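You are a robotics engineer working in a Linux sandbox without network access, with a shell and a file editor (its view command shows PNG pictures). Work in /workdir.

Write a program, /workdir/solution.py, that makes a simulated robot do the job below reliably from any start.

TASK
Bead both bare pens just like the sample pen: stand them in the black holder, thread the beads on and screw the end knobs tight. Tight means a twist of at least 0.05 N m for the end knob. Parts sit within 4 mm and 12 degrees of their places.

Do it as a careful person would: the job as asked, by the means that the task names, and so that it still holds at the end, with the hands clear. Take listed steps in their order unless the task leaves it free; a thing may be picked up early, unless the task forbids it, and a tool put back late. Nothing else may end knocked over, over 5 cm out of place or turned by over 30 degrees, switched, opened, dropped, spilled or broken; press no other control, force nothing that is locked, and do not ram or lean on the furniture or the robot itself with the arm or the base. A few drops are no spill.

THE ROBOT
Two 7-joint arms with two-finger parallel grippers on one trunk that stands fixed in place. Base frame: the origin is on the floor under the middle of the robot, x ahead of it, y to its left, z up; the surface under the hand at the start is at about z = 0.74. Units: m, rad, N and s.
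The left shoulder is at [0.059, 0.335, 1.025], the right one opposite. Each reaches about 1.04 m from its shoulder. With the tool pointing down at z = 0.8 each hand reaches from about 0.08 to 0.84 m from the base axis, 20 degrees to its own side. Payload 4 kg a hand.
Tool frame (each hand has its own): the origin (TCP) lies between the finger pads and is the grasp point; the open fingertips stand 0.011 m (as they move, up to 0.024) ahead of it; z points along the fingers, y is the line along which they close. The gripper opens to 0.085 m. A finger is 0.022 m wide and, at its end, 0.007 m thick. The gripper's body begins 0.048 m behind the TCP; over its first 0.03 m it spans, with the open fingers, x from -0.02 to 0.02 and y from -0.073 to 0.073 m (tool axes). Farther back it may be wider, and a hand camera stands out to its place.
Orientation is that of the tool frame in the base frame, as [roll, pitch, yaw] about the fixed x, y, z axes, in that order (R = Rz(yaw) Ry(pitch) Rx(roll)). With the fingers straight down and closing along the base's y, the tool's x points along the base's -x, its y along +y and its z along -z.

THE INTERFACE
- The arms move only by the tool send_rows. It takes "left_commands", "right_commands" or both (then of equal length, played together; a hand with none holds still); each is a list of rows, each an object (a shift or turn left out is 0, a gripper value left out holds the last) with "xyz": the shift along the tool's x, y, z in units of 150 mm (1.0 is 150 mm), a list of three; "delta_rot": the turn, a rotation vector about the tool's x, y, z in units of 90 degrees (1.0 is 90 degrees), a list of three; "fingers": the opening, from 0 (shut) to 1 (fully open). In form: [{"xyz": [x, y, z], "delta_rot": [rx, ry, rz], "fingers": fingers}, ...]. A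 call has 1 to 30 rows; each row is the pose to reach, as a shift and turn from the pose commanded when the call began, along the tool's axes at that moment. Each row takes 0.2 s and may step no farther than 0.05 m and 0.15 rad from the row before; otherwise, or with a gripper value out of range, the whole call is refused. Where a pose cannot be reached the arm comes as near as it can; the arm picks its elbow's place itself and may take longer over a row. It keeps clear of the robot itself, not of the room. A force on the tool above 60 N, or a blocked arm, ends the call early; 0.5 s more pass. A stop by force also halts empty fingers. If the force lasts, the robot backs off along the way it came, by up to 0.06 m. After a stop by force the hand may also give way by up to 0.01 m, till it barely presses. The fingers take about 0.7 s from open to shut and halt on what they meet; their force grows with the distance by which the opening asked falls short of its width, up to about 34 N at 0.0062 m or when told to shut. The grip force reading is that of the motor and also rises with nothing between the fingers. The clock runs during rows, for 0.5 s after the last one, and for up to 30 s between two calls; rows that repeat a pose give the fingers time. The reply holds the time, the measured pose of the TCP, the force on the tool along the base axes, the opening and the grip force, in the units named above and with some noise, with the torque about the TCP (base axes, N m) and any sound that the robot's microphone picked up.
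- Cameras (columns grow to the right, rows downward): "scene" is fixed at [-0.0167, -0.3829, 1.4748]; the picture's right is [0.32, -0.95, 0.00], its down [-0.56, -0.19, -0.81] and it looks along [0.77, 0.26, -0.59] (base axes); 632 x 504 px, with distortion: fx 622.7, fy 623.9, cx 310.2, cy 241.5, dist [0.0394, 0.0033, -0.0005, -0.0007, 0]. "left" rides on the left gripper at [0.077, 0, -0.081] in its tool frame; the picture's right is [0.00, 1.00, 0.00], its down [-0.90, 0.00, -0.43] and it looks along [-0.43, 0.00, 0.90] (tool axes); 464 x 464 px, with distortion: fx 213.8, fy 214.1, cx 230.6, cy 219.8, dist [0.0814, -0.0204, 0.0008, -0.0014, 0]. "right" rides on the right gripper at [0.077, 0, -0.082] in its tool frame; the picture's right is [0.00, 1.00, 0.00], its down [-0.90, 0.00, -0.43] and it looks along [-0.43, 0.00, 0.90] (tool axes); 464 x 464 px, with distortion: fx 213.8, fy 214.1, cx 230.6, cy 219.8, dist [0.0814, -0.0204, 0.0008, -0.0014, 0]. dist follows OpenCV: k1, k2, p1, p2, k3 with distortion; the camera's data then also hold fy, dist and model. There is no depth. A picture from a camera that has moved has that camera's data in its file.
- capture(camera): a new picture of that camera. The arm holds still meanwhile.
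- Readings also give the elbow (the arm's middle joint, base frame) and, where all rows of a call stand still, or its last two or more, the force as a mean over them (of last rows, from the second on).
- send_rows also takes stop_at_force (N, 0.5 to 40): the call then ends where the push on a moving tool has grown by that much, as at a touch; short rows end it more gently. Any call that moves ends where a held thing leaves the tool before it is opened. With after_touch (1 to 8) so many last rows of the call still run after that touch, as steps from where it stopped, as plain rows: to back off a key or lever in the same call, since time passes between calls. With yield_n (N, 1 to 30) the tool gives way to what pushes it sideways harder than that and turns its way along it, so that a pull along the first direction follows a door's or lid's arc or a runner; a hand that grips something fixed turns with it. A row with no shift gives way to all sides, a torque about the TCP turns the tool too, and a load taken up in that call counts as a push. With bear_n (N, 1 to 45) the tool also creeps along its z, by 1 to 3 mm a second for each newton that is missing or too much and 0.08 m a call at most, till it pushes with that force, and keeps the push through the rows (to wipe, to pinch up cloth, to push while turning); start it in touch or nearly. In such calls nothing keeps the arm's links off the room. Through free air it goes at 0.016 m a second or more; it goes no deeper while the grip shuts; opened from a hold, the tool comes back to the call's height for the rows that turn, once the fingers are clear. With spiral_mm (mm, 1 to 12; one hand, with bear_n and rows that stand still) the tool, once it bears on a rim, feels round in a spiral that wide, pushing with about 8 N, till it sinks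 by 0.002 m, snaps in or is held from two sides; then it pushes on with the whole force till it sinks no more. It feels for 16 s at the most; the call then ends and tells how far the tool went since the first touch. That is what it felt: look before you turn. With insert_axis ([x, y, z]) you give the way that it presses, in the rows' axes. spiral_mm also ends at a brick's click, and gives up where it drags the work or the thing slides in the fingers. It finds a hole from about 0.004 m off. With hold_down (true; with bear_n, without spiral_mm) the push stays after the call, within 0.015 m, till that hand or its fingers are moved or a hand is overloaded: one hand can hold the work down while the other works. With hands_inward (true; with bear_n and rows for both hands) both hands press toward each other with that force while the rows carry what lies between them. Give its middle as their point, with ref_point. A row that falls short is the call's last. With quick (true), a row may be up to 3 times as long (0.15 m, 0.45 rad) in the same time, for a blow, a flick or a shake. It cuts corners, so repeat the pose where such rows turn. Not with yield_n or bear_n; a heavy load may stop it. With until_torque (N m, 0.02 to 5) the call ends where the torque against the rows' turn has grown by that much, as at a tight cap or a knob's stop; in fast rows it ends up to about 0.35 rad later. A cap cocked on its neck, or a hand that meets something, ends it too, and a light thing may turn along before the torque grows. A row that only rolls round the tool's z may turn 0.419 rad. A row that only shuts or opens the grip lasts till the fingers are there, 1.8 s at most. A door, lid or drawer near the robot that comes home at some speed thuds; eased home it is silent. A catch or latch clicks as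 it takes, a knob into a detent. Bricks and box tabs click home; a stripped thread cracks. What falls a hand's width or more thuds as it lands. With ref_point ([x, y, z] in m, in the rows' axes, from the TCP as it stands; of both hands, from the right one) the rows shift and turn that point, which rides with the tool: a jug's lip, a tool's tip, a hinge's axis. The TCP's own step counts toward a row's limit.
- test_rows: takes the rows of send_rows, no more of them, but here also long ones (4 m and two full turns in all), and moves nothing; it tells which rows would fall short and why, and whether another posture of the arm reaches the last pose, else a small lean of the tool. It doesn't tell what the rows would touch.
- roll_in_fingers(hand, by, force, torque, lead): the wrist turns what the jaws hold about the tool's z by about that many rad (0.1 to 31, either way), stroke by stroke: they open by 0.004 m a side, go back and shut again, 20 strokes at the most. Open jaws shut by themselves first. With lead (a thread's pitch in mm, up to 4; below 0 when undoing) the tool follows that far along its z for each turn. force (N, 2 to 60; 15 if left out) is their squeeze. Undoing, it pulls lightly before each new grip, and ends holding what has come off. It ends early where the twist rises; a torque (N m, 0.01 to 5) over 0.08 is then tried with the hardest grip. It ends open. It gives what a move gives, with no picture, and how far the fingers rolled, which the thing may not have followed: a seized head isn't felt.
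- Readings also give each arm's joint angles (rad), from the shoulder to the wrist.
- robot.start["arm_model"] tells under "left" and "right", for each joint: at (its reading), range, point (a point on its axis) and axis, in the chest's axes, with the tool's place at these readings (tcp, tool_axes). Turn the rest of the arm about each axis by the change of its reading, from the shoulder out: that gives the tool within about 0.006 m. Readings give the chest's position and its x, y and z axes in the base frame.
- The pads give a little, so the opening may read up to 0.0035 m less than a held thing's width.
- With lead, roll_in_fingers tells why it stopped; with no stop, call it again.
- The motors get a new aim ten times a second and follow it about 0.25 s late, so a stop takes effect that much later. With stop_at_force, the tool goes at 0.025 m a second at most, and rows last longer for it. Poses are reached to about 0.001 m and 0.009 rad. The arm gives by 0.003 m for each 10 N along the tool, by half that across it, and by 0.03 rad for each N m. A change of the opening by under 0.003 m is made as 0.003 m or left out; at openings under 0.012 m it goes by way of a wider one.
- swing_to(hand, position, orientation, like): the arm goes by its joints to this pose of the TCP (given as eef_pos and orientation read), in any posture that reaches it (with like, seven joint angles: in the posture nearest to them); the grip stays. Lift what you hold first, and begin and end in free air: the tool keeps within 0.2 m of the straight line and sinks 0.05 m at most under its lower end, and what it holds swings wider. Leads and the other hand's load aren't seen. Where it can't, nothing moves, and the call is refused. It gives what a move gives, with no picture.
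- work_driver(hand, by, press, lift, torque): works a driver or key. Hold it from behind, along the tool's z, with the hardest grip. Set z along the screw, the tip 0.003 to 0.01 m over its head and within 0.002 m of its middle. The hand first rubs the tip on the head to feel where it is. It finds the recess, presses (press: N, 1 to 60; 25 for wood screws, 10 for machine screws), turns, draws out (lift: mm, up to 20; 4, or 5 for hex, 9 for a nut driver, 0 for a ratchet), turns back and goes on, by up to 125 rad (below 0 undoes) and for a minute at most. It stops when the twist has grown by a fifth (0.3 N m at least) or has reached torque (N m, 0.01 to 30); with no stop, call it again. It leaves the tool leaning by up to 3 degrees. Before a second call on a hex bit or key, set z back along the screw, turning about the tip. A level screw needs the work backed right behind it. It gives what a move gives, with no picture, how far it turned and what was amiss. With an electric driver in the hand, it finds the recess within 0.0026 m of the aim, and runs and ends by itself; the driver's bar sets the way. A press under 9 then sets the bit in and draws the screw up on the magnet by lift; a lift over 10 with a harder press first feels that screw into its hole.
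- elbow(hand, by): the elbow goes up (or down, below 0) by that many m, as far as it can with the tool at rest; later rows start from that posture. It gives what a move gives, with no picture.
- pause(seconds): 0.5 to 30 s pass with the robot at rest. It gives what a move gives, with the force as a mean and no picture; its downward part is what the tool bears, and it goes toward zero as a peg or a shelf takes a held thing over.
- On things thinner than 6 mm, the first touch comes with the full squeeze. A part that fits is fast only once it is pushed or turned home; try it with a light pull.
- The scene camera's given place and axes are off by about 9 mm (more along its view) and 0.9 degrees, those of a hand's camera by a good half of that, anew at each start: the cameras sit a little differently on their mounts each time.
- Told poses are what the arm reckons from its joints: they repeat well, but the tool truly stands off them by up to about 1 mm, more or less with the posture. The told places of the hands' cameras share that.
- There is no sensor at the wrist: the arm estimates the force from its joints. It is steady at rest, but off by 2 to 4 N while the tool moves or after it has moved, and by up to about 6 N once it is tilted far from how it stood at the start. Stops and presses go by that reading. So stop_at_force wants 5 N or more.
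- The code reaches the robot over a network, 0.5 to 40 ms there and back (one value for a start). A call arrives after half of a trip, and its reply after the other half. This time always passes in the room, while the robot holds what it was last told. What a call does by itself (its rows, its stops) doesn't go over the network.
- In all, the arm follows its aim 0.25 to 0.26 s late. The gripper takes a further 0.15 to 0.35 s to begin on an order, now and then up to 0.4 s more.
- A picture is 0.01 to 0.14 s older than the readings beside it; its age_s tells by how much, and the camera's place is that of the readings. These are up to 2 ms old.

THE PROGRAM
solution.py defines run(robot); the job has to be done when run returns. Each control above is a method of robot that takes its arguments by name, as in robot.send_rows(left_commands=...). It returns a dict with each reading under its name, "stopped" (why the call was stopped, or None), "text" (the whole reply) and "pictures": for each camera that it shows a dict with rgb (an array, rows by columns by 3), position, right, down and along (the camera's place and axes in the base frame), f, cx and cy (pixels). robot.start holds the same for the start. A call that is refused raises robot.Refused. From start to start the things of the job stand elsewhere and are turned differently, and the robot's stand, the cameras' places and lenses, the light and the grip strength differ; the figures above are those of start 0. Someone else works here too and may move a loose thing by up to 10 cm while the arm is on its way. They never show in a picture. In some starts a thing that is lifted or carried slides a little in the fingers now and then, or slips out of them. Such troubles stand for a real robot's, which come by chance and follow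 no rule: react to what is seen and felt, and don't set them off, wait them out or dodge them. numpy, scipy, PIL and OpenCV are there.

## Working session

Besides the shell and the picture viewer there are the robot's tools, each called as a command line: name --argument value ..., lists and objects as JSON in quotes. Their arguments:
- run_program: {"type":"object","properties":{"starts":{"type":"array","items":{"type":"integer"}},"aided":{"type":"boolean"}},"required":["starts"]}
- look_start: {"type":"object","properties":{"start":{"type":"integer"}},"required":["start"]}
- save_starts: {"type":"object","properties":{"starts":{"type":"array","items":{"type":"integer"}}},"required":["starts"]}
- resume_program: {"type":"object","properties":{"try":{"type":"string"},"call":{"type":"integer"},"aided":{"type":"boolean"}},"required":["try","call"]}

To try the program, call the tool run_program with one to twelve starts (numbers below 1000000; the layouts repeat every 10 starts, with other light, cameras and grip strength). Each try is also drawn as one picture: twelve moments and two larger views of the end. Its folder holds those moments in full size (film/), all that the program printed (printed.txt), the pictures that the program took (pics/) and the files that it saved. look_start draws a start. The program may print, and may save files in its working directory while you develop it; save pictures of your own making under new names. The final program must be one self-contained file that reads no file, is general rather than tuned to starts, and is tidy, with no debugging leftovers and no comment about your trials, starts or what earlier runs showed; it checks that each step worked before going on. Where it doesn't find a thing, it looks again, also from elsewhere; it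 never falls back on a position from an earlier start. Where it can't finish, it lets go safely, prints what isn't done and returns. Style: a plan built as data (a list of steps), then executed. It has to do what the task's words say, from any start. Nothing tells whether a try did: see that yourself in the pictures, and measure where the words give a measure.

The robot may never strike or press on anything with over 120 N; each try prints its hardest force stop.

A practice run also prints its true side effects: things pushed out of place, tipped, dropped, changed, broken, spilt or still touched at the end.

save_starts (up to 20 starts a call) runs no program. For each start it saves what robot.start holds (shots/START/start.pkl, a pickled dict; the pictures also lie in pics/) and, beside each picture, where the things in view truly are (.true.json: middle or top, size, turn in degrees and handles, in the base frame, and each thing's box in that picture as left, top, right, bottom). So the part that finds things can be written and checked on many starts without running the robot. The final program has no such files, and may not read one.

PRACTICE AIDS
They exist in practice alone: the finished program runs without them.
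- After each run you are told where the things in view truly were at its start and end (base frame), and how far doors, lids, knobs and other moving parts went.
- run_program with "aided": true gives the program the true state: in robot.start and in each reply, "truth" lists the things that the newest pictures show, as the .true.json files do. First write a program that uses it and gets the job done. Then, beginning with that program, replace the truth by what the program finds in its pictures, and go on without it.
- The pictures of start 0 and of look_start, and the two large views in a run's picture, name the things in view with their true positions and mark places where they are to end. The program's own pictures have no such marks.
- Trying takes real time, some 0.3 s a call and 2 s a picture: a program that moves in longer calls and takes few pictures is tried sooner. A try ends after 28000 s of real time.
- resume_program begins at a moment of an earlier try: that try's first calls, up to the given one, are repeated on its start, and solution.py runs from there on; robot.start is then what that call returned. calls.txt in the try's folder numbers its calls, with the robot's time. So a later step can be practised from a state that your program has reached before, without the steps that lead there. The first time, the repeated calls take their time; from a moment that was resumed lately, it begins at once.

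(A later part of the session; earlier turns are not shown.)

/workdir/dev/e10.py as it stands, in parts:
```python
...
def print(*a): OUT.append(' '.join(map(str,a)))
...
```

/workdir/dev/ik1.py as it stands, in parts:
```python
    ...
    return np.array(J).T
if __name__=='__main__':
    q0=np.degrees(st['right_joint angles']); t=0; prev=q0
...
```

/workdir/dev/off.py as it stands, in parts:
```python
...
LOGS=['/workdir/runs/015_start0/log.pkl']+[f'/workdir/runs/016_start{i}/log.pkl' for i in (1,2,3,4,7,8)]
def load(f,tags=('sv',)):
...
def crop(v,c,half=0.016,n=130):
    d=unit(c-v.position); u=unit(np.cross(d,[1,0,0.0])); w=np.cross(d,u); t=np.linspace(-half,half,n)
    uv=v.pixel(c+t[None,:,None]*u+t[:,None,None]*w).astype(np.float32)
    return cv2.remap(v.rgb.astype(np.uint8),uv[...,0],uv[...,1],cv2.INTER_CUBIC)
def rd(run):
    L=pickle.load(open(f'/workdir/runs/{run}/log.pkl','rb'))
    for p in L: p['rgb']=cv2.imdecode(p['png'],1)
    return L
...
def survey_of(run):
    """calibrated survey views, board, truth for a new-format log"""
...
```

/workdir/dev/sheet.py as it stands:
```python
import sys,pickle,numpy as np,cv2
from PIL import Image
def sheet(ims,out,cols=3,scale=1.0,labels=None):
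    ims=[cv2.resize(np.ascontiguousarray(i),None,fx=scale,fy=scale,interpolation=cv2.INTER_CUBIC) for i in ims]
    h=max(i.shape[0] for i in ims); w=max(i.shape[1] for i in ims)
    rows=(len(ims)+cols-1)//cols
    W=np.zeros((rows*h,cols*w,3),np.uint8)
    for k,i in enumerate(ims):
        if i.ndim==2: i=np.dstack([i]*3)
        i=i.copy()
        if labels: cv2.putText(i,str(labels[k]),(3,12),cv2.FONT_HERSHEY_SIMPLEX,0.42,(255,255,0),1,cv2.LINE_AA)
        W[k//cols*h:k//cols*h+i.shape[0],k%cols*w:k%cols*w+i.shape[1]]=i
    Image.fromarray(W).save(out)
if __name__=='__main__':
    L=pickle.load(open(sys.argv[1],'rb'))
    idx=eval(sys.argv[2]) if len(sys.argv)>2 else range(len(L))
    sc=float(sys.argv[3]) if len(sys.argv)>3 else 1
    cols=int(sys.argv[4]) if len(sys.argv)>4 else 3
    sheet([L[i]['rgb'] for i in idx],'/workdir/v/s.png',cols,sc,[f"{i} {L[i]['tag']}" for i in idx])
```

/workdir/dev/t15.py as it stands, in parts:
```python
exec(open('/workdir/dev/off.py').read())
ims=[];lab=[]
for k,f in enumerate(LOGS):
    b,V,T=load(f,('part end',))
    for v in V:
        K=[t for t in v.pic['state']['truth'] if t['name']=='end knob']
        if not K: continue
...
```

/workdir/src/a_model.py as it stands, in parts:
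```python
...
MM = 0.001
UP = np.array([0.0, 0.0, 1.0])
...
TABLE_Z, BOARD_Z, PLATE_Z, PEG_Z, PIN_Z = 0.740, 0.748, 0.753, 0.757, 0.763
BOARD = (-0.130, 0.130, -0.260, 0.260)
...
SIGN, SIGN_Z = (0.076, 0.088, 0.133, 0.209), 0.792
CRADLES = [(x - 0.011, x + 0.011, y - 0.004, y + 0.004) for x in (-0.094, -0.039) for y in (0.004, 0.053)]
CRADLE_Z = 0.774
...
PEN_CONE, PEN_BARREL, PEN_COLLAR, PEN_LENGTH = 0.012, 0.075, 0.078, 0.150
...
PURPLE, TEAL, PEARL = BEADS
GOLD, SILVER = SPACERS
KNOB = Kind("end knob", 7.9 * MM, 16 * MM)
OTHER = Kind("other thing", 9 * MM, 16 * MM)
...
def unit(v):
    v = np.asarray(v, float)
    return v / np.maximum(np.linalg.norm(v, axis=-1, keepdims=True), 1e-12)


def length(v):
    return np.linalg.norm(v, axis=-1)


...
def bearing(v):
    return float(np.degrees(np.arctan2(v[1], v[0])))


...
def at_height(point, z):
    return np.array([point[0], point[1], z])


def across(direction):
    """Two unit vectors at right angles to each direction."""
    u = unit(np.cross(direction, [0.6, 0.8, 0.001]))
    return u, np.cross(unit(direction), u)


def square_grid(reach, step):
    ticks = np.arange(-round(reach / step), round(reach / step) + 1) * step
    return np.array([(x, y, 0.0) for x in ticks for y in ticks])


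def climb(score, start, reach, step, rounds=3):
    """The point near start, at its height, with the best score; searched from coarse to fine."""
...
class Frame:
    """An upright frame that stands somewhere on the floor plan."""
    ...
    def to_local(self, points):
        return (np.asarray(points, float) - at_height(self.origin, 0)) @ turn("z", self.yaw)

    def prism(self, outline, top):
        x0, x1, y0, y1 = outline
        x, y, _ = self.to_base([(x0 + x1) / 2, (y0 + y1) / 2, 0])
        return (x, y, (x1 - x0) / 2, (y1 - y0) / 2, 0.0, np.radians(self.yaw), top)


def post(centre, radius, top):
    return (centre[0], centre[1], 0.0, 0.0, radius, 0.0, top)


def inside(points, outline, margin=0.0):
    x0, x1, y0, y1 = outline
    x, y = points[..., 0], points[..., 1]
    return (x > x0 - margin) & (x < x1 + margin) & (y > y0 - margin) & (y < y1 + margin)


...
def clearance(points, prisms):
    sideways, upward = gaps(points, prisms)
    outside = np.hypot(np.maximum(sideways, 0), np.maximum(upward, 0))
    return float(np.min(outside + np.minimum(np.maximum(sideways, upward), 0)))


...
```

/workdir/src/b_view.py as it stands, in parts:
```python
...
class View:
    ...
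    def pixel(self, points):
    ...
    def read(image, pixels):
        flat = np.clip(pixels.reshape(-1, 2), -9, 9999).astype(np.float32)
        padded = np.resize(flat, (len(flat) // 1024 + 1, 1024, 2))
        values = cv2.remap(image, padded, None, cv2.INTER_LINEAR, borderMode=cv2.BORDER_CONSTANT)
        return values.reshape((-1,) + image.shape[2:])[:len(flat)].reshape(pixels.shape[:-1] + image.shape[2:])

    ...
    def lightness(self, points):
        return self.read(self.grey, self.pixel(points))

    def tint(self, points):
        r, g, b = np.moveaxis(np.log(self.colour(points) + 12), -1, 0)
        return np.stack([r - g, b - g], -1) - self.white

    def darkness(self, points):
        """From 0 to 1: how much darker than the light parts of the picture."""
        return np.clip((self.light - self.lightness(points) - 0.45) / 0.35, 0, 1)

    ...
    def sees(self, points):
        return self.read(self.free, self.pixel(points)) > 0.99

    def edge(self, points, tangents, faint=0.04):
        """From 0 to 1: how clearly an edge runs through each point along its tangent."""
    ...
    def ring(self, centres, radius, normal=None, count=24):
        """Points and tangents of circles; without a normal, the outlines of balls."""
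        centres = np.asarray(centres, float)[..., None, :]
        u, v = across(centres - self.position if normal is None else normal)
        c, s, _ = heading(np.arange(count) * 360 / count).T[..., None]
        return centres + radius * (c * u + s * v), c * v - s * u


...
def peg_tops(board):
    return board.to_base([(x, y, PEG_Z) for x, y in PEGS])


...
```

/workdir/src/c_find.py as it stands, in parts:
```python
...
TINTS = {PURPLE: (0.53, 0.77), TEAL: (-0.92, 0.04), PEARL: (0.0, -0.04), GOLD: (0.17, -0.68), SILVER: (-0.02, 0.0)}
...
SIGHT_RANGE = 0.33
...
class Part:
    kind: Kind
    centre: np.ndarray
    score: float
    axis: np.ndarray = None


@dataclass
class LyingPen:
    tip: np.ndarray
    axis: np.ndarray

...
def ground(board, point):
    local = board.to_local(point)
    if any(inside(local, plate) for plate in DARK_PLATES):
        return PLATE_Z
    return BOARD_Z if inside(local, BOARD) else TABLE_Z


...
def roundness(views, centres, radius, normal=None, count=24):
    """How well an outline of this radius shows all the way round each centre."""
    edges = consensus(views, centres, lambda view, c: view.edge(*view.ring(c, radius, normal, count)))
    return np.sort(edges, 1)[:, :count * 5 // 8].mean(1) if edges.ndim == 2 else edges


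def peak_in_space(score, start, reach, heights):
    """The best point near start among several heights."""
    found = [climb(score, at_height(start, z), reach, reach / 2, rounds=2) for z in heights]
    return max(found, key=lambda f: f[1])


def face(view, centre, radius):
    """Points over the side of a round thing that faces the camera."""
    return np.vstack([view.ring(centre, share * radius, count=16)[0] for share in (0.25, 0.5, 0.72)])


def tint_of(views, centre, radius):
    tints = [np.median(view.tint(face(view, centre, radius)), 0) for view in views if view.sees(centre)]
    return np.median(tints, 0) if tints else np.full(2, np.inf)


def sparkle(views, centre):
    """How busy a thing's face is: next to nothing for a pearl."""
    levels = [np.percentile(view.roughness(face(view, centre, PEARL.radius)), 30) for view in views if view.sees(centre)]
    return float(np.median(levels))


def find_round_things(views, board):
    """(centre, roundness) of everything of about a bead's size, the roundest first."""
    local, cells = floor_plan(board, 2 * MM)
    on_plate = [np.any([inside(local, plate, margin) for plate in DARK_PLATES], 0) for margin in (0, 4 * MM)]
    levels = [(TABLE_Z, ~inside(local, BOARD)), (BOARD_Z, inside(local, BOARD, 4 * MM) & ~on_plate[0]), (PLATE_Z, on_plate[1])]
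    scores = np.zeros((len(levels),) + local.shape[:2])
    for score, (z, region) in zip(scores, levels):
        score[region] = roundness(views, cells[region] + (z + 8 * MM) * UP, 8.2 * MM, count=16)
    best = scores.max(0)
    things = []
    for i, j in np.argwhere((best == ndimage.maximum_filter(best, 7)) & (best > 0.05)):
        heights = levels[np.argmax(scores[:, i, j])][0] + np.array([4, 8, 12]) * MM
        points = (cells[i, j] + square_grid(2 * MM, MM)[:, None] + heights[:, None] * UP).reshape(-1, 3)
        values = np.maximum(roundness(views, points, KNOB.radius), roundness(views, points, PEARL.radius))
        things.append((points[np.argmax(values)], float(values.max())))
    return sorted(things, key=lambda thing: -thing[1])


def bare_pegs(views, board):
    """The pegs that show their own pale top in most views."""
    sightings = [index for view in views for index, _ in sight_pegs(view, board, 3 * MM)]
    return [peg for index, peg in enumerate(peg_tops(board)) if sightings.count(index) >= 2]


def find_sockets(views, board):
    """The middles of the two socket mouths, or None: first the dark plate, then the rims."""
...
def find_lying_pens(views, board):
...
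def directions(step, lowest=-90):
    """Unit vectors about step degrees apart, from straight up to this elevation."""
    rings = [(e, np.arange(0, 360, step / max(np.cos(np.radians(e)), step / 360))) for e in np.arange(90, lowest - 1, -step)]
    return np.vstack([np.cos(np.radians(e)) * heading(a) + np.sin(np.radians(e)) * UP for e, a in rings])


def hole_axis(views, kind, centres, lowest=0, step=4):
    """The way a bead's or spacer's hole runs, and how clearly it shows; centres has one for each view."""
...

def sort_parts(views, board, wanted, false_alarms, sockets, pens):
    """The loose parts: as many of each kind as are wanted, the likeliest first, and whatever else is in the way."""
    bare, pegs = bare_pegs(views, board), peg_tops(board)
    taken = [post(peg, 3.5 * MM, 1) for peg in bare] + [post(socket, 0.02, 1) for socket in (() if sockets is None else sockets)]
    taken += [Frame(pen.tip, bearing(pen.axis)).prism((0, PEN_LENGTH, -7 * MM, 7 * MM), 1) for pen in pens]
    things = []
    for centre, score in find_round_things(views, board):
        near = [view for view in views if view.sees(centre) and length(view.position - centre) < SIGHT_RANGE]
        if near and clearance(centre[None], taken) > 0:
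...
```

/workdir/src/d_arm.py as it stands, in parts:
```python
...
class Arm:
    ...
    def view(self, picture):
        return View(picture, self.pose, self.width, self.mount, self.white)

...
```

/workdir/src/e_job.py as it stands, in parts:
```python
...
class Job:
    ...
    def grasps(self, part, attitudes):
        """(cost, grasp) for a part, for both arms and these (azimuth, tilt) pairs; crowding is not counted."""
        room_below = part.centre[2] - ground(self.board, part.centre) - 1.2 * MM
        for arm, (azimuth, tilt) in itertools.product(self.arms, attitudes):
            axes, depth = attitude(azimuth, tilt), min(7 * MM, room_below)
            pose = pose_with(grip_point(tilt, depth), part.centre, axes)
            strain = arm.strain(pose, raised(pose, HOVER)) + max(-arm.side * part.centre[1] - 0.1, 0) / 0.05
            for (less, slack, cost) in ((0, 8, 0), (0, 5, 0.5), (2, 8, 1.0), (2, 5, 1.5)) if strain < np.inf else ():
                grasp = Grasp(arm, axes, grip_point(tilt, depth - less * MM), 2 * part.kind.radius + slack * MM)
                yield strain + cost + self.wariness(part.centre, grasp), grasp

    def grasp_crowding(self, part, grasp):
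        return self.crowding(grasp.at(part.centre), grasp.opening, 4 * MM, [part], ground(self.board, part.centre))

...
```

View /workdir/v/s.png

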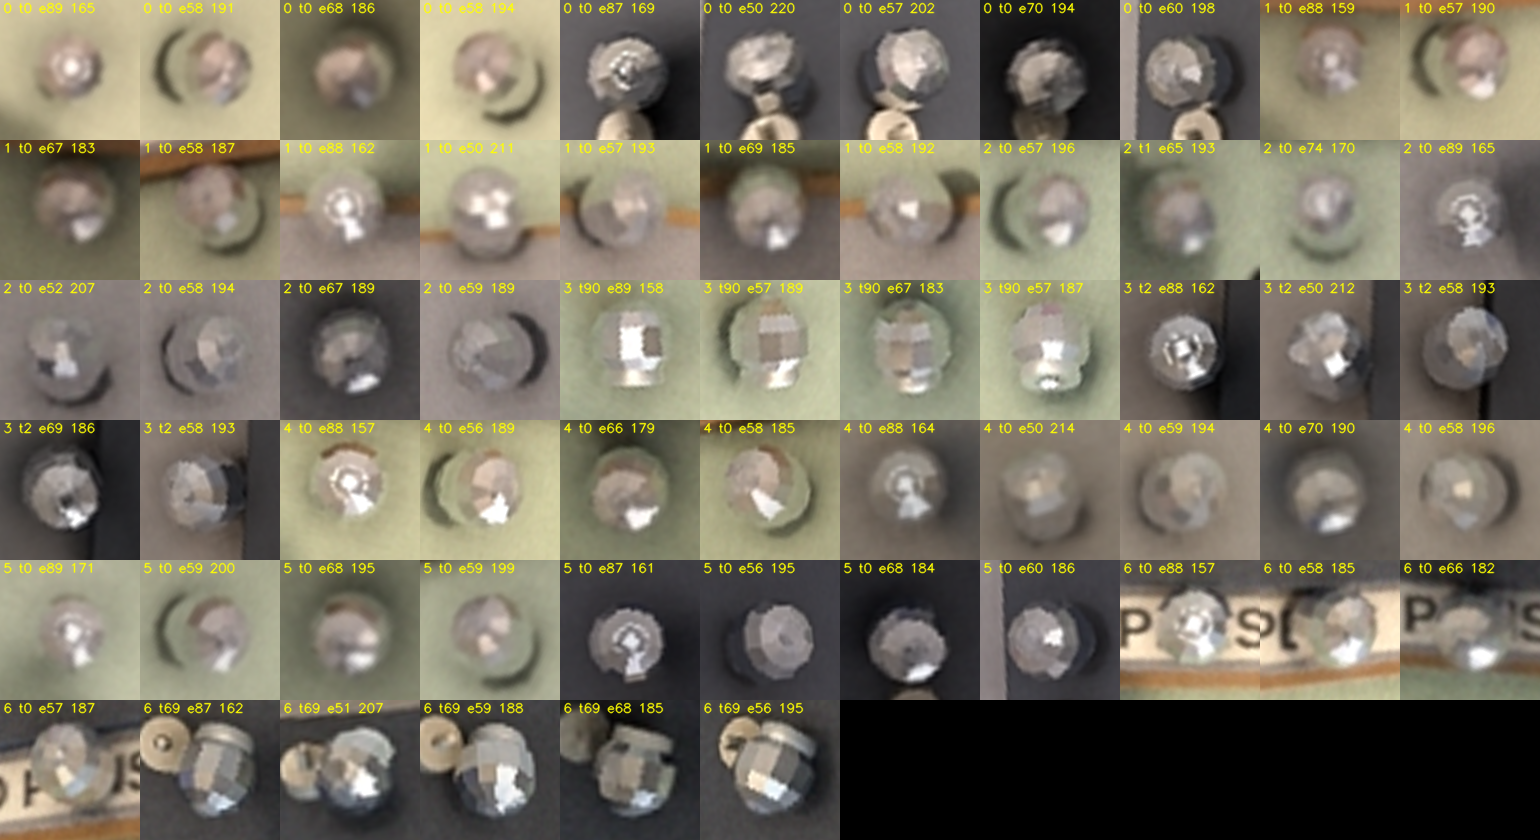

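```bash
cd /workdir && cat > dev/t16.py <<'E'
exec(open('/workdir/dev/off.py').read())
def facet_fit(view, centre, axes, R=7.6*MM, sat=0.06):
    normals = directions(5)
    normals = normals[normals @ unit(view.position - centre) > 0.5]
    u, v = across(normals)
    slope = sum(t * (view.lightness(centre + R * normals + 0.3 * MM * t) - view.lightness(centre + R * normals - 0.3 * MM * t))[:, None] for t in (u, v))
    strength = length(slope) ** 2 / (length(slope) ** 2 + sat ** 2)
    slope = unit(slope)
    a, b = axes @ slope.T, axes @ np.cross(normals, slope).T
    return np.cos(4 * np.arctan2(a, b)) @ strength / (strength.sum() + 10)
def foot_fit(view, centre, axes):
    points, tangents = view.ring(centre - 8 * MM * axes, 5.8 * MM, axes[:, None], 24)
    ray = unit(centre - view.position); off = points - centre
    out = length(off - (off @ ray)[..., None] * ray) > 8.6 * MM
    return (view.edge(points, tangents) * out).mean(1)
if __name__=='__main__':
  A=directions(4,0)
  for k,f in enumerate(LOGS):
    b,V,T=load(f,('part end',)); G={}
    for v in V:
        K=[t for t in v.pic['state']['truth'] if t['name']=='end knob']
        if not K: continue
        t=min(K,key=lambda t:length(v.pixel(t['centre'])-[232,200])+3000*length(v.position-t['centre']))
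        G.setdefault(tuple(np.round(t['centre'],2)),(t,[]))[1].append(v)
    for t,vs in G.values():
        c=np.array(t['centre'])
        F=np.array([facet_fit(v,c,A) for v in vs]); s=F.mean(0); a=A[np.argmax(s)]
        far=np.abs(A@a)<0.85
        ft=np.mean([foot_fit(v,c,np.array([a,-a])) for v in vs],0)
        print(k,len(vs),'tilt',t['tilt'],'est',a,round(s.max(),2),'up',round(s[0],2),'next',round(s[far].max(),2),'single',[round(x,2) for x in F[:,0]],[round(x,2) for x in F.max(1)],'foot',ft)
E
python3 dev/t16.py | sed 's/np.float64//g'
```

```text
0 4 tilt 0 est [ 0.1   -0.096  0.99 ] 0.21 up 0.18 next 0.12 single [(0.16), (0.18), (0.23), (0.14)] [(0.28), (0.28), (0.27), (0.19)] foot [0.088 0.051]
0 5 tilt 0 est [-0.029  0.063  0.998] 0.18 up 0.17 next 0.07 single [(0.14), (0.23), (0.18), (0.13), (0.19)] [(0.16), (0.26), (0.24), (0.17), (0.21)] foot [0.061 0.074]
1 4 tilt 0 est [ 0.27  -0.056  0.961] 0.21 up 0.14 next 0.07 single [(0.06), (0.19), (0.14), (0.18)] [(0.14), (0.31), (0.22), (0.25)] foot [0.038 0.037]
1 5 tilt 0 est [0.075 0.117 0.99 ] 0.2 up 0.15 next 0.06 single [(-0.03), (0.22), (0.16), (0.11), (0.27)] [(0.17), (0.28), (0.22), (0.16), (0.28)] foot [0.044 0.041]
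2 1 tilt 0 est [-0.13 -0.05  0.99] 0.28 up 0.22 next 0.21 single [(0.22)] [(0.28)] foot [0.127 0.059]
2 1 tilt 1 est [-0.022  0.207  0.978] 0.34 up 0.1 next 0.25 single [(0.1)] [(0.34)] foot [0. 0.]
2 1 tilt 0 est [-0.937  0.253  0.242] 0.17 up 0.1 next 0.16 single [(0.1)] [(0.17)] foot [0.024 0.14 ]
2 5 tilt 0 est [-0.029  0.063  0.998] 0.17 up 0.15 next 0.05 single [(0.09), (0.15), (0.2), (0.17), (0.17)] [(0.18), (0.22), (0.23), (0.2), (0.19)] foot [0.098 0.024]
3 4 tilt 90 est [-0.994 -0.017  0.105] 0.16 up 0.01 next 0.12 single [(0.15), (-0.08), (-0.01), (-0.03)] [(0.24), (0.19), (0.17), (0.2)] foot [0.126 0.082]
3 5 tilt 2 est [0.009 0.139 0.99 ] 0.18 up 0.15 next 0.13 single [(0.09), (0.22), (0.15), (0.1), (0.21)] [(0.17), (0.24), (0.19), (0.2), (0.29)] foot [0.024 0.05 ]
4 4 tilt 0 est [0.075 0.117 0.99 ] 0.21 up 0.17 next 0.07 single [(0.1), (0.1), (0.28), (0.22)] [(0.19), (0.25), (0.3), (0.29)] foot [0.043 0.035]
4 5 tilt 0 est [0.047 0.203 0.978] 0.23 up 0.17 next 0.07 single [(0.1), (0.17), (0.23), (0.19), (0.14)] [(0.21), (0.33), (0.27), (0.27), (0.24)] foot [0.064 0.021]
5 4 tilt 0 est [-0.09  -0.107  0.99 ] 0.21 up 0.18 next 0.07 single [(0.14), (0.28), (0.11), (0.19)] [(0.19), (0.32), (0.15), (0.22)] foot [0.038 0.017]
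5 4 tilt 0 est [-0.341  0.027  0.94 ] 0.2 up 0.05 next 0.07 single [(-0.0), (0.05), (0.05), (0.1)] [(0.15), (0.28), (0.22), (0.21)] foot [0.025 0.118]
6 4 tilt 0 est [ 0.067 -0.019  0.998] 0.21 up 0.19 next 0.06 single [(0.12), (0.17), (0.26), (0.21)] [(0.17), (0.27), (0.27), (0.25)] foot [0.055 0.042]
6 5 tilt 69 est [-0.943  0.125  0.309] 0.22 up -0.0 next 0.11 single [(0.07), (0.02), (-0.07), (-0.03), (-0.0)] [(0.32), (0.15), (0.3), (0.16), (0.29)] foot [0.213 0.124]
```

```bash
cd /workdir && python3 - <<'E'
exec(open('/workdir/dev/off.py').read())
L=rd('020_start9')
I=[20,21,22,23,24,27,28,29]
sheet([L[i]['rgb'] for i in I],'/workdir/v/s.png',4,0.85,[f"{i} {L[i]['tag'][-30:]}" for i in I])
E
```

```text
(no output)
```

View /workdir/v/s.png

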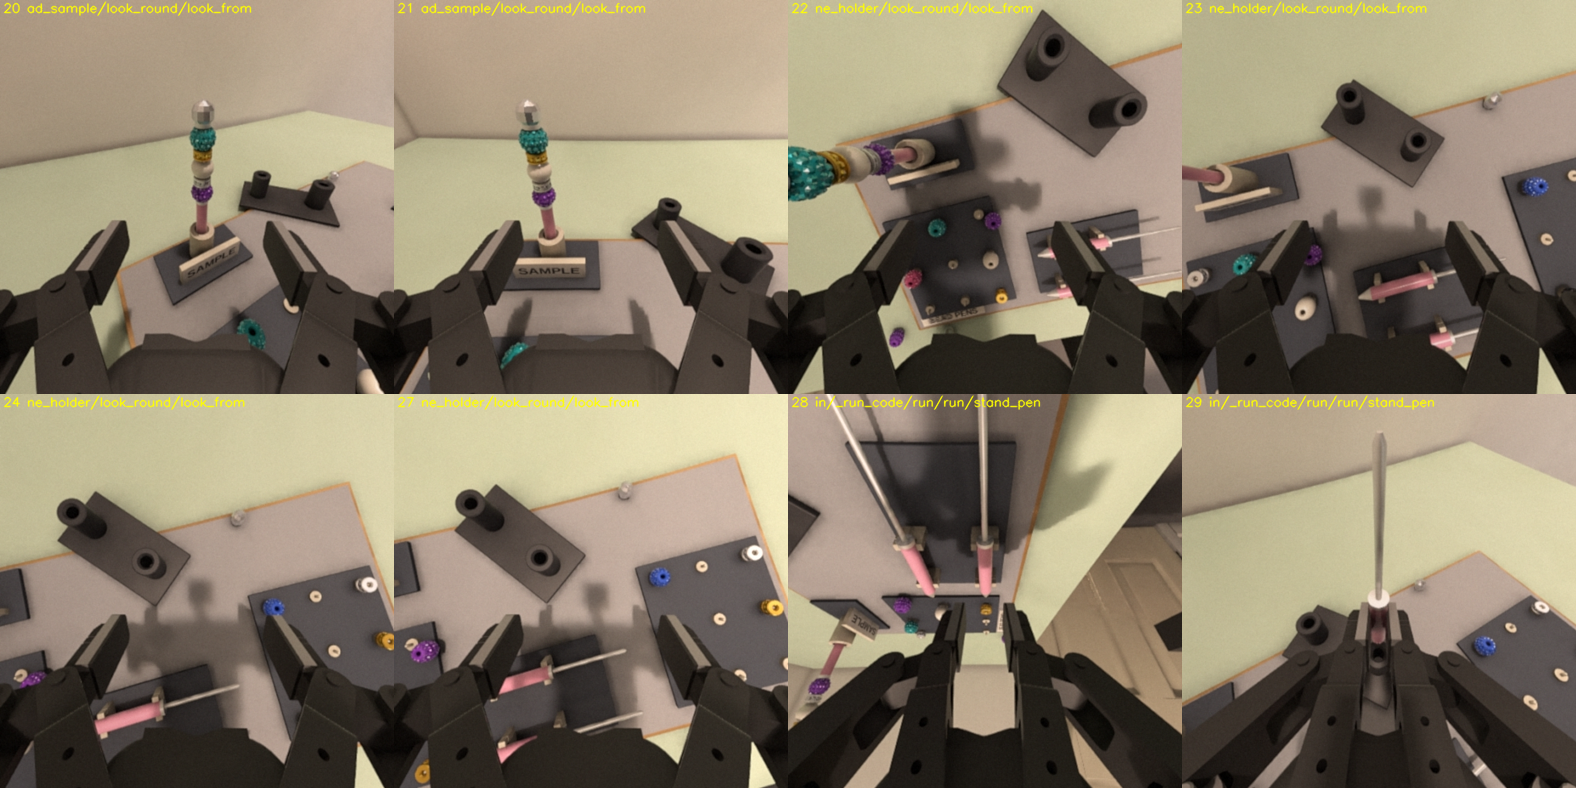

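```bash
cd /workdir && python3 - <<'E'
s=open('src/c_find.py').read()
old=s[s.index("def sort_parts"):]
new='''def facet_fit(view, centre, axes):
    """How well the edges on a knob's ball run along and round each of these axes."""
    normals = directions(5)
    normals = normals[normals @ unit(view.position - centre) > 0.5]
    points = centre + 7.6 * MM * normals
    slopes = sum(way * (view.lightness(points + 0.3 * MM * way) - view.lightness(points - 0.3 * MM * way))[:, None]
                 for way in across(normals))
    strength = length(slopes) ** 2 / (length(slopes) ** 2 + 0.06 ** 2)
    angles = np.arctan2(axes @ slopes.T, axes @ np.cross(normals, slopes).T)
    return np.cos(4 * angles) @ strength / (strength.sum() + 10)


def foot_fit(view, centre, axis):
    """How clearly a knob's foot stands out from its ball, if its top points along axis."""
    points, tangents = view.ring(centre - np.array([[7.5], [8.2], [8.9]]) * MM * axis, 5.8 * MM, axis)
    outside = length(np.cross(points - centre, unit(centre - view.position))) > 8.6 * MM
    return (view.edge(points, tangents) * outside).mean(1).max()


def part_axis(views, part):
    """The way a part's hole runs; for a knob, the way from its foot to its top."""
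    if part.kind is not KNOB:
        centres = [climb(lambda c: roundness([view], c, part.kind.radius), part.centre, 3 * MM, 0.75 * MM)[0] for view in views]
        return hole_axis(views, part.kind, centres)[0]
    axes = directions(4, 0)
    axis = axes[np.argmax(sum(facet_fit(view, part.centre, axes) for view in views))]
    if axis[2] > 0.8:
        return UP
    return max((axis, -axis), key=lambda way: sum(foot_fit(view, part.centre, way) for view in views))


def resting(board, kind, centre):
    """The middle of a part at the height that it has on the floor or the peg under it."""
    on_peg = length((peg_tops(board) - centre)[:, :2]).min() < 3.5 * MM
    return at_height(centre, (PEG_Z if on_peg else ground(board, centre)) + kind.height / 2)


class Sighting:
    """What some views show of one round thing."""

    def __init__(self, views, board, centre, score):
        self.centre, self.score = centre, score
        self.tint, self.sparkle = tint_of(views, centre, KNOB.radius), sparkle(views, centre)
        self.darkness = np.median([view.darkness(face(view, centre, KNOB.radius)).mean() for view in views])
        self.fits = {kind: climb(lambda c: roundness(views, c, radius), resting(board, kind, centre), 2 * MM, MM, 2)[1]
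                     for kind, radius in ((PEARL, PEARL.radius), (KNOB, KNOB.radius), (SILVER, KNOB.radius))}

    def likeness(self, kind):
        if kind not in self.fits:
            return self.score * (length(self.tint - TINTS[kind]) < 0.3) * (self.score > 0.15)
        if length(self.tint - TINTS[SILVER]) > 0.14 or self.darkness > 0.45:
            return 0
        fit = self.fits[kind] * (self.fits[kind] / max(self.fits.values())) ** 3
        if kind is SILVER:
            return fit * (fit > 0.2) * min(self.sparkle / 0.07, 1)
        if kind is PEARL:
            return fit * np.clip(-self.tint[1] / 0.04, 0.3, 1) * (1 - self.darkness) ** 4
        return fit * min(self.sparkle / 0.04, 1) * (1 - self.darkness) * np.exp(-(length(self.tint - TINTS[SILVER]) / 0.09) ** 2)


def sort_parts(views, board, wanted, false_alarms, sockets, pens):
    """The loose parts: as many of each kind as are wanted, the likeliest first, and whatever else is in the way."""
    bare = bare_pegs(views, board)
    taken = [post(peg, 3.5 * MM, 1) for peg in bare] + [post(socket, 0.02, 1) for socket in (() if sockets is None else sockets)]
    taken += [Frame(pen.tip, bearing(pen.axis)).prism((0, PEN_LENGTH, -7 * MM, 7 * MM), 1) for pen in pens]
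    things = []
    for centre, score in find_round_things(views, board):
        near = [view for view in views if view.sees(centre) and length(view.position - centre) < SIGHT_RANGE]
        if near and clearance(centre[None], taken) > 0:
            things.append(Sighting(near, board, centre, score))
    parts = []
    for kind, count in wanted.items():
        hopeful = [thing for thing in things if thing.likeness(kind) > 0.03
                   and not any(kind is other and length((thing.centre - spot)[:2]) < 6 * MM for other, spot in false_alarms)]
        for thing in sorted(hopeful, key=lambda thing: -thing.likeness(kind))[:count]:
            things.remove(thing)
            parts.append(Part(kind, resting(board, kind, thing.centre), thing.likeness(kind)))
    parts += [Part(OTHER, thing.centre, thing.score) for thing in things if thing.score > 0.22]
    known = bare + [part.centre for part in parts]
    return parts + [Part(OTHER, peg + 8 * MM * UP, 0) for peg in peg_tops(board)
                    if all(length((peg - other)[:2]) > 5 * MM for other in known)]


def is_kind(views, kind, centre, fit):
    return fit > 0.12
'''
s=s.replace(old,new)
open('src/c_find.py','w').write(s)
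E
cat > dev/t17.py <<'E'
exec(open('/workdir/dev/off.py').read())
D=[survey_of(r) for r in sys.argv[1:]] if sys.argv[1:] else [load(f) for f in LOGS]+[survey_of(r) for r in ('020_start0','020_start9')]
for k,(b,V,T) in enumerate(D):
    t0=time.time()
    so=find_sockets(V,b); pens=find_lying_pens(V,b)
    P=sort_parts(V,b,{kind:3 for kind in (PURPLE,TEAL,GOLD)}|{kind:2 for kind in (SILVER,PEARL)}|{KNOB:4},[],so,pens)
    out=[]
    for p in P:
        if p.kind is OTHER: continue
        t=min(T,key=lambda t:length(p.centre-t['centre'])); d=length(p.centre-t['centre'])/MM
        out.append(f"{p.kind.name[:4]}:{p.score:.2f}"+('' if t['name'][:4]==p.kind.name[:4] and d<3 else f"!({t['name'][:6]} {d:.0f})"))
    print(k,round(time.time()-t0),len(pens),so is not None,' '.join(out))
E
python3 dev/t17.py
```

```text
0 7 2 True purp:0.61 purp:0.49 teal:0.55 teal:0.51 gold:0.64 gold:0.63 silv:0.55 silv:0.52 pear:0.37 pear:0.37 end :0.19 end :0.17 end :0.04!(pink r 85) end :0.04!(purple 73)
1 7 2 True purp:0.47 purp:0.43 teal:0.58 teal:0.53 gold:0.64 gold:0.57 silv:0.58 silv:0.56 pear:0.44 pear:0.25 end :0.17 end :0.11 end :0.08!(sample 79) end :0.07!(purple 30)
2 7 2 True purp:0.59 purp:0.46 teal:0.55 teal:0.42 gold:0.63 gold:0.62 silv:0.60 silv:0.54 pear:0.58 pear:0.22 end :0.12 end :0.11 end :0.09!(sample 80) end :0.06!(silver 74)
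3 7 2 True purp:0.49 purp:0.37 teal:0.53 teal:0.37 gold:0.65 gold:0.60 silv:0.58 silv:0.57 pear:0.60 pear:0.10!(pearl  8) end :0.20 end :0.11!(teal r 76) end :0.11 end :0.08!(teal r 72)
4 7 2 True purp:0.51 purp:0.30 teal:0.57 teal:0.36 gold:0.57 gold:0.57 silv:0.52 silv:0.52 pear:0.30 pear:0.23 end :0.20 end :0.15 end :0.10!(sample 80) end :0.09!(silver 75)
5 6 2 True purp:0.59 purp:0.45 teal:0.55 teal:0.42 gold:0.64 gold:0.64 silv:0.59 silv:0.56 pear:0.50 pear:0.11!(pearl  8) end :0.33 end :0.20 end :0.09!(sample 80) end :0.08!(silver 73)
6 6 2 True purp:0.56 purp:0.46 teal:0.53 teal:0.43 gold:0.60 gold:0.59 silv:0.55 silv:0.53 pear:0.46 pear:0.17 end :0.20 end :0.16 end :0.06!(silver 76) end :0.05!(sample 79)
7 7 2 True purp:0.65 purp:0.52 teal:0.53 teal:0.49 gold:0.64 gold:0.57 silv:0.55 silv:0.50 pear:0.37 pear:0.36 end :0.22 end :0.21 end :0.08!(purple 57) end :0.06!(purple 66)
8 7 2 True purp:0.59 purp:0.48 teal:0.62 teal:0.49 gold:0.64 gold:0.64 silv:0.57 silv:0.55 pear:0.57 pear:0.25 end :0.22 end :0.14 end :0.08!(end kn 35) end :0.06!(end kn 55)
```

```bash
cd /workdir && cat > dev/t18.py <<'E'
exec(open('/workdir/dev/off.py').read())
ims=[];lab=[]
for k in (3,5):
    b,V,T=load(LOGS[k])
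    t=[t for t in T if 'pearl' in t['name'] and t['tilt']<10][0]; c=np.array(t['centre']); print(t,b.to_local(c))
    R=find_round_things(V,b); print([((x-c)/MM,round(s,2)) for x,s in R if length(x-c)<0.03])
    near=[v for v in V if v.sees(c) and length(v.position-c)<SIGHT_RANGE]
    print(climb(lambda x:roundness(near,x,PEARL.radius),c,6*MM,MM,2)[0]-c)
    for v in near: ims.append(crop(v,c,0.025,170)); lab.append(f"{k} {roundness([v],c[None],8.9*MM)[0]:.2f}")
b,V,T=load(LOGS[3])
for x,s in find_round_things(V,b):
    near=[v for v in V if v.sees(x) and length(v.position-x)<SIGHT_RANGE]
    if near and Sighting(near,b,x,s).likeness(KNOB)>0.07: ims.append(crop(near[0],x,0.025,170)); lab.append(f"kn {Sighting(near,b,x,s).likeness(KNOB):.2f} {np.round(b.to_local(x)[:2],3)}")
sheet(ims,'/workdir/v/s.png',8,1,lab)
E
python3 dev/t18.py
```

```text
{'name': 'pearl bead', 'centre': [0.535, -0.223, 0.756], 'size': [0.019, 0.019, 0.016], 'yaw': 64.0, 'tilt': 0, 'foot_top_z': [0.748, 0.764]} [-0.134 -0.251  0.756]
[(array([-0.177,  0.757,  0.   ]), 0.33)]
[-0.  0.  0.]
{'name': 'pearl bead', 'centre': [0.577, -0.19, 0.756], 'size': [0.019, 0.019, 0.016], 'yaw': 178.0, 'tilt': 0, 'foot_top_z': [0.748, 0.764]} [-0.133 -0.107  0.756]
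[(array([-1.318,  0.327,  0.   ]), 0.45)]
[-0.002  0.     0.   ]
```

View /workdir/v/s.png

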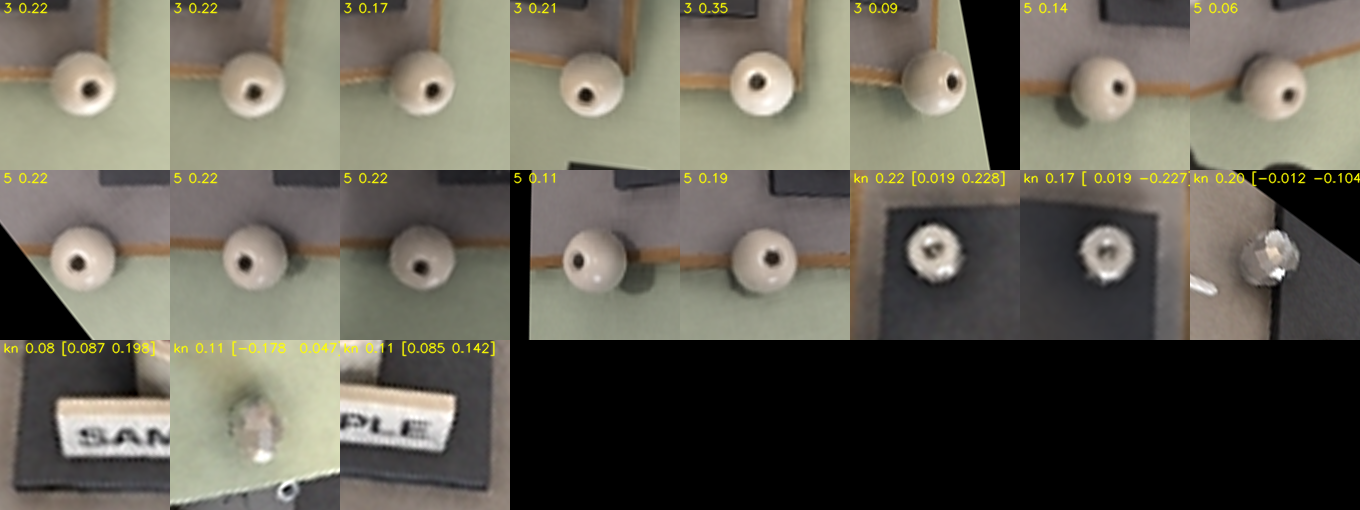

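```bash
cd /workdir && python3 - <<'E'
exec(open('/workdir/dev/off.py').read())
seen={}
for r in ('020_start9','020_start0'):
  for p in rd(r):
    for t in p['state']['truth']: seen[t['name']]=t
for t in seen.values(): print(t)
E
python3 - <<'E'
s=open('/workdir/src/c_find.py').read()
old=s[s.index("def resting"):s.index("    def likeness")]
new='''class Sighting:
    """What some views show of one round thing."""

    def __init__(self, views, board, centre, score):
        self.views, self.centre, self.score = views, centre, score
        self.tint, self.sparkle = tint_of(views, centre, KNOB.radius), sparkle(views, centre)
        self.darkness = np.median([view.darkness(face(view, centre, KNOB.radius)).mean() for view in views])
        on_peg = length((peg_tops(board) - centre)[:, :2]).min() < 3.5 * MM
        self.floors = {PEG_Z} if on_peg else {ground(board, centre + offset) for offset in square_grid(7 * MM, 7 * MM)}
        self.fits = {kind: self.place(kind)[1] for kind in (PEARL, KNOB, SILVER)}

    def place(self, kind):
        """The middle that it has as a part of this kind, on the floor that fits best, and that fit."""
        heights = [floor + kind.height / 2 for floor in self.floors]
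        return peak_in_space(lambda c: roundness(self.views, c, max(kind.radius, KNOB.radius)), self.centre, 2 * MM, heights)

'''
s=s.replace(old,new)
s=s.replace("parts.append(Part(kind, resting(board, kind, thing.centre), thing.likeness(kind)))","parts.append(Part(kind, thing.place(kind)[0], thing.likeness(kind)))")
s=s.replace("""    things = []
    for centre, score in find_round_things(views, board):
        near =""","""    taken += [board.prism(SAMPLE_STAND, 1)] + [board.prism(cradle, 1) for cradle in CRADLES]
    things = []
    for centre, score in find_round_things(views, board):
        near =""")
s=s.replace("""    axis: np.ndarray = None

""","""    axis: np.ndarray = None

    @property
    def floor(self):
        return min(self.centre[2] - self.kind.height / 2, PLATE_Z)

""",1)
s=s.replace("(BOARD_Z, inside(local, BOARD, 4 * MM) & ~on_plate[0]), (PLATE_Z, on_plate[1])]","(BOARD_Z, inside(local, BOARD, 6 * MM) & ~on_plate[0]), (PLATE_Z, on_plate[1])]")
open('/workdir/src/c_find.py','w').write(s)
s=open('/workdir/src/a_model.py').read()
s=s.replace("CRADLES = [","SAMPLE_STAND = (0.070, 0.125, 0.128, 0.214)\nCRADLES = [")
open('/workdir/src/a_model.py','w').write(s)
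s=open('/workdir/src/e_job.py').read()
s=s.replace("room_below = part.centre[2] - ground(self.board, part.centre) - 1.2 * MM","room_below = part.centre[2] - part.floor - 1.2 * MM")
s=s.replace("[part], ground(self.board, part.centre))","[part], part.floor)")
open('/workdir/src/e_job.py','w').write(s)
E
python3 dev/t17.py
```

```text
{'name': 'pen holder', 'centre': [0.83, -0.025, 0.77], 'size': [0.13, 0.07, 0.044], 'yaw': 100.0, 'tilt': 0, 'foot_top_z': [0.748, 0.792]}
{'name': 'bare pen', 'centre': [0.675, -0.009, 0.772], 'size': [0.012, 0.012, 0.15], 'yaw': -2.0, 'tilt': 90, 'foot_top_z': [0.766, 0.778]}
{'name': 'purple rhinestone bead', 'centre': [0.616, 0.296, 0.748], 'size': [0.019, 0.019, 0.016], 'yaw': -53.0, 'tilt': 0, 'foot_top_z': [0.74, 0.756]}
{'name': 'silver spacer', 'centre': [0.727, -0.239, 0.761], 'size': [0.015, 0.015, 0.008], 'yaw': 178.0, 'tilt': 0, 'foot_top_z': [0.757, 0.765]}
{'name': 'pearl bead', 'centre': [0.722, 0.088, 0.756], 'size': [0.019, 0.019, 0.016], 'yaw': 131.0, 'tilt': 0, 'foot_top_z': [0.748, 0.764]}
{'name': 'gold spacer', 'centre': [0.671, -0.237, 0.761], 'size': [0.015, 0.015, 0.008], 'yaw': 178.0, 'tilt': 0, 'foot_top_z': [0.757, 0.765]}
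{'name': 'teal rhinestone bead', 'centre': [0.698, 0.177, 0.761], 'size': [0.019, 0.019, 0.016], 'yaw': 93.0, 'tilt': 0, 'foot_top_z': [0.753, 0.769]}
{'name': 'end knob', 'centre': [0.546, 0.083, 0.748], 'size': [0.016, 0.016, 0.016], 'yaw': -150.0, 'tilt': 0, 'foot_top_z': [0.74, 0.756]}
{'name': 'black rhinestone bead', 'centre': [0.617, -0.138, 0.765], 'size': [0.019, 0.019, 0.016], 'yaw': 178.0, 'tilt': 0, 'foot_top_z': [0.757, 0.773]}
{'name': 'sample pen', 'centre': [0.826, 0.156, 0.833], 'size': [0.019, 0.019, 0.16], 'yaw': -92.0, 'tilt': 0, 'foot_top_z': [0.753, 0.913]}
{'name': 'pink rhinestone bead', 'centre': [0.684, 0.218, 0.765], 'size': [0.019, 0.019, 0.016], 'yaw': 178.0, 'tilt': 0, 'foot_top_z': [0.757, 0.773]}
{'name': 'pen rest', 'centre': [0.648, 0.006, 0.76], 'size': [0.13, 0.09, 0.025], 'yaw': -92.0, 'tilt': 0, 'foot_top_z': [0.748, 0.773]}
{'name': 'bead peg plate', 'centre': [0.672, -0.188, 0.755], 'size': [0.134, 0.15, 0.015], 'yaw': -92.0, 'tilt': 0, 'foot_top_z': [0.748, 0.763]}
{'name': 'pen parts board', 'centre': [0.69, 0.075, 0.744], 'size': [0.52, 0.27, 0.008], 'yaw': -90.0, 'tilt': 0, 'foot_top_z': [0.74, 0.748]}
{'name': 'blue rhinestone bead', 'centre': [0.709, -0.055, 0.765], 'size': [0.019, 0.019, 0.016], 'yaw': 180.0, 'tilt': 0, 'foot_top_z': [0.757, 0.773]}
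0 7 2 True purp:0.61 purp:0.49 teal:0.55 teal:0.51 gold:0.64 gold:0.63 silv:0.55 silv:0.52 pear:0.37 pear:0.37 end :0.19 end :0.17 end :0.07!(gold s 48) end :0.04!(pink r 83)
1 6 2 True purp:0.47 purp:0.43 teal:0.58 teal:0.53 gold:0.64 gold:0.57 silv:0.58 silv:0.56 pear:0.44 pear:0.25 end :0.17 end :0.11 end :0.07!(purple 30) end :0.04!(purple 20)
2 6 2 True purp:0.59 purp:0.46 teal:0.55 teal:0.42 gold:0.63 gold:0.62 silv:0.60 silv:0.54 pear:0.58 pear:0.22 end :0.12 end :0.11 end :0.05!(end kn 33) end :0.04!(end kn 41)
3 7 2 True purp:0.49 purp:0.37 teal:0.53 teal:0.37 gold:0.65 gold:0.60 silv:0.58 silv:0.57 pear:0.60 pear:0.22 end :0.20 end :0.11 end :0.04!(purple 64)
4 7 2 True purp:0.51 purp:0.30 teal:0.57 teal:0.36 gold:0.57 gold:0.57 silv:0.52 silv:0.52 pear:0.30 pear:0.23 end :0.20 end :0.15 end :0.06!(end kn 37) end :0.04!(end kn 34)
5 6 2 True purp:0.59 purp:0.45 teal:0.55 teal:0.42 gold:0.64 gold:0.64 silv:0.59 silv:0.56 pear:0.50 pear:0.26 end :0.33 end :0.20 end :0.06!(pink r 85) end :0.04!(pink r 86)
6 6 2 True purp:0.56 purp:0.46 teal:0.53 teal:0.43 gold:0.60 gold:0.59 silv:0.55 silv:0.53 pear:0.46 pear:0.17 end :0.20 end :0.16 end :0.05!(purple 49) end :0.05!(end kn 38)
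7 7 2 True purp:0.65 purp:0.52 teal:0.53 teal:0.49 gold:0.64 gold:0.57 silv:0.55 silv:0.50 pear:0.37 pear:0.36 end :0.22 end :0.21 end :0.10!(purple 56) end :0.06!(pink r 83)
8 7 2 True purp:0.59 purp:0.48 teal:0.62 teal:0.49 gold:0.64 gold:0.64 silv:0.57 silv:0.55 pear:0.57 pear:0.25 end :0.22 end :0.14 end :0.09!(end kn 41) end :0.08!(end kn 35)
```

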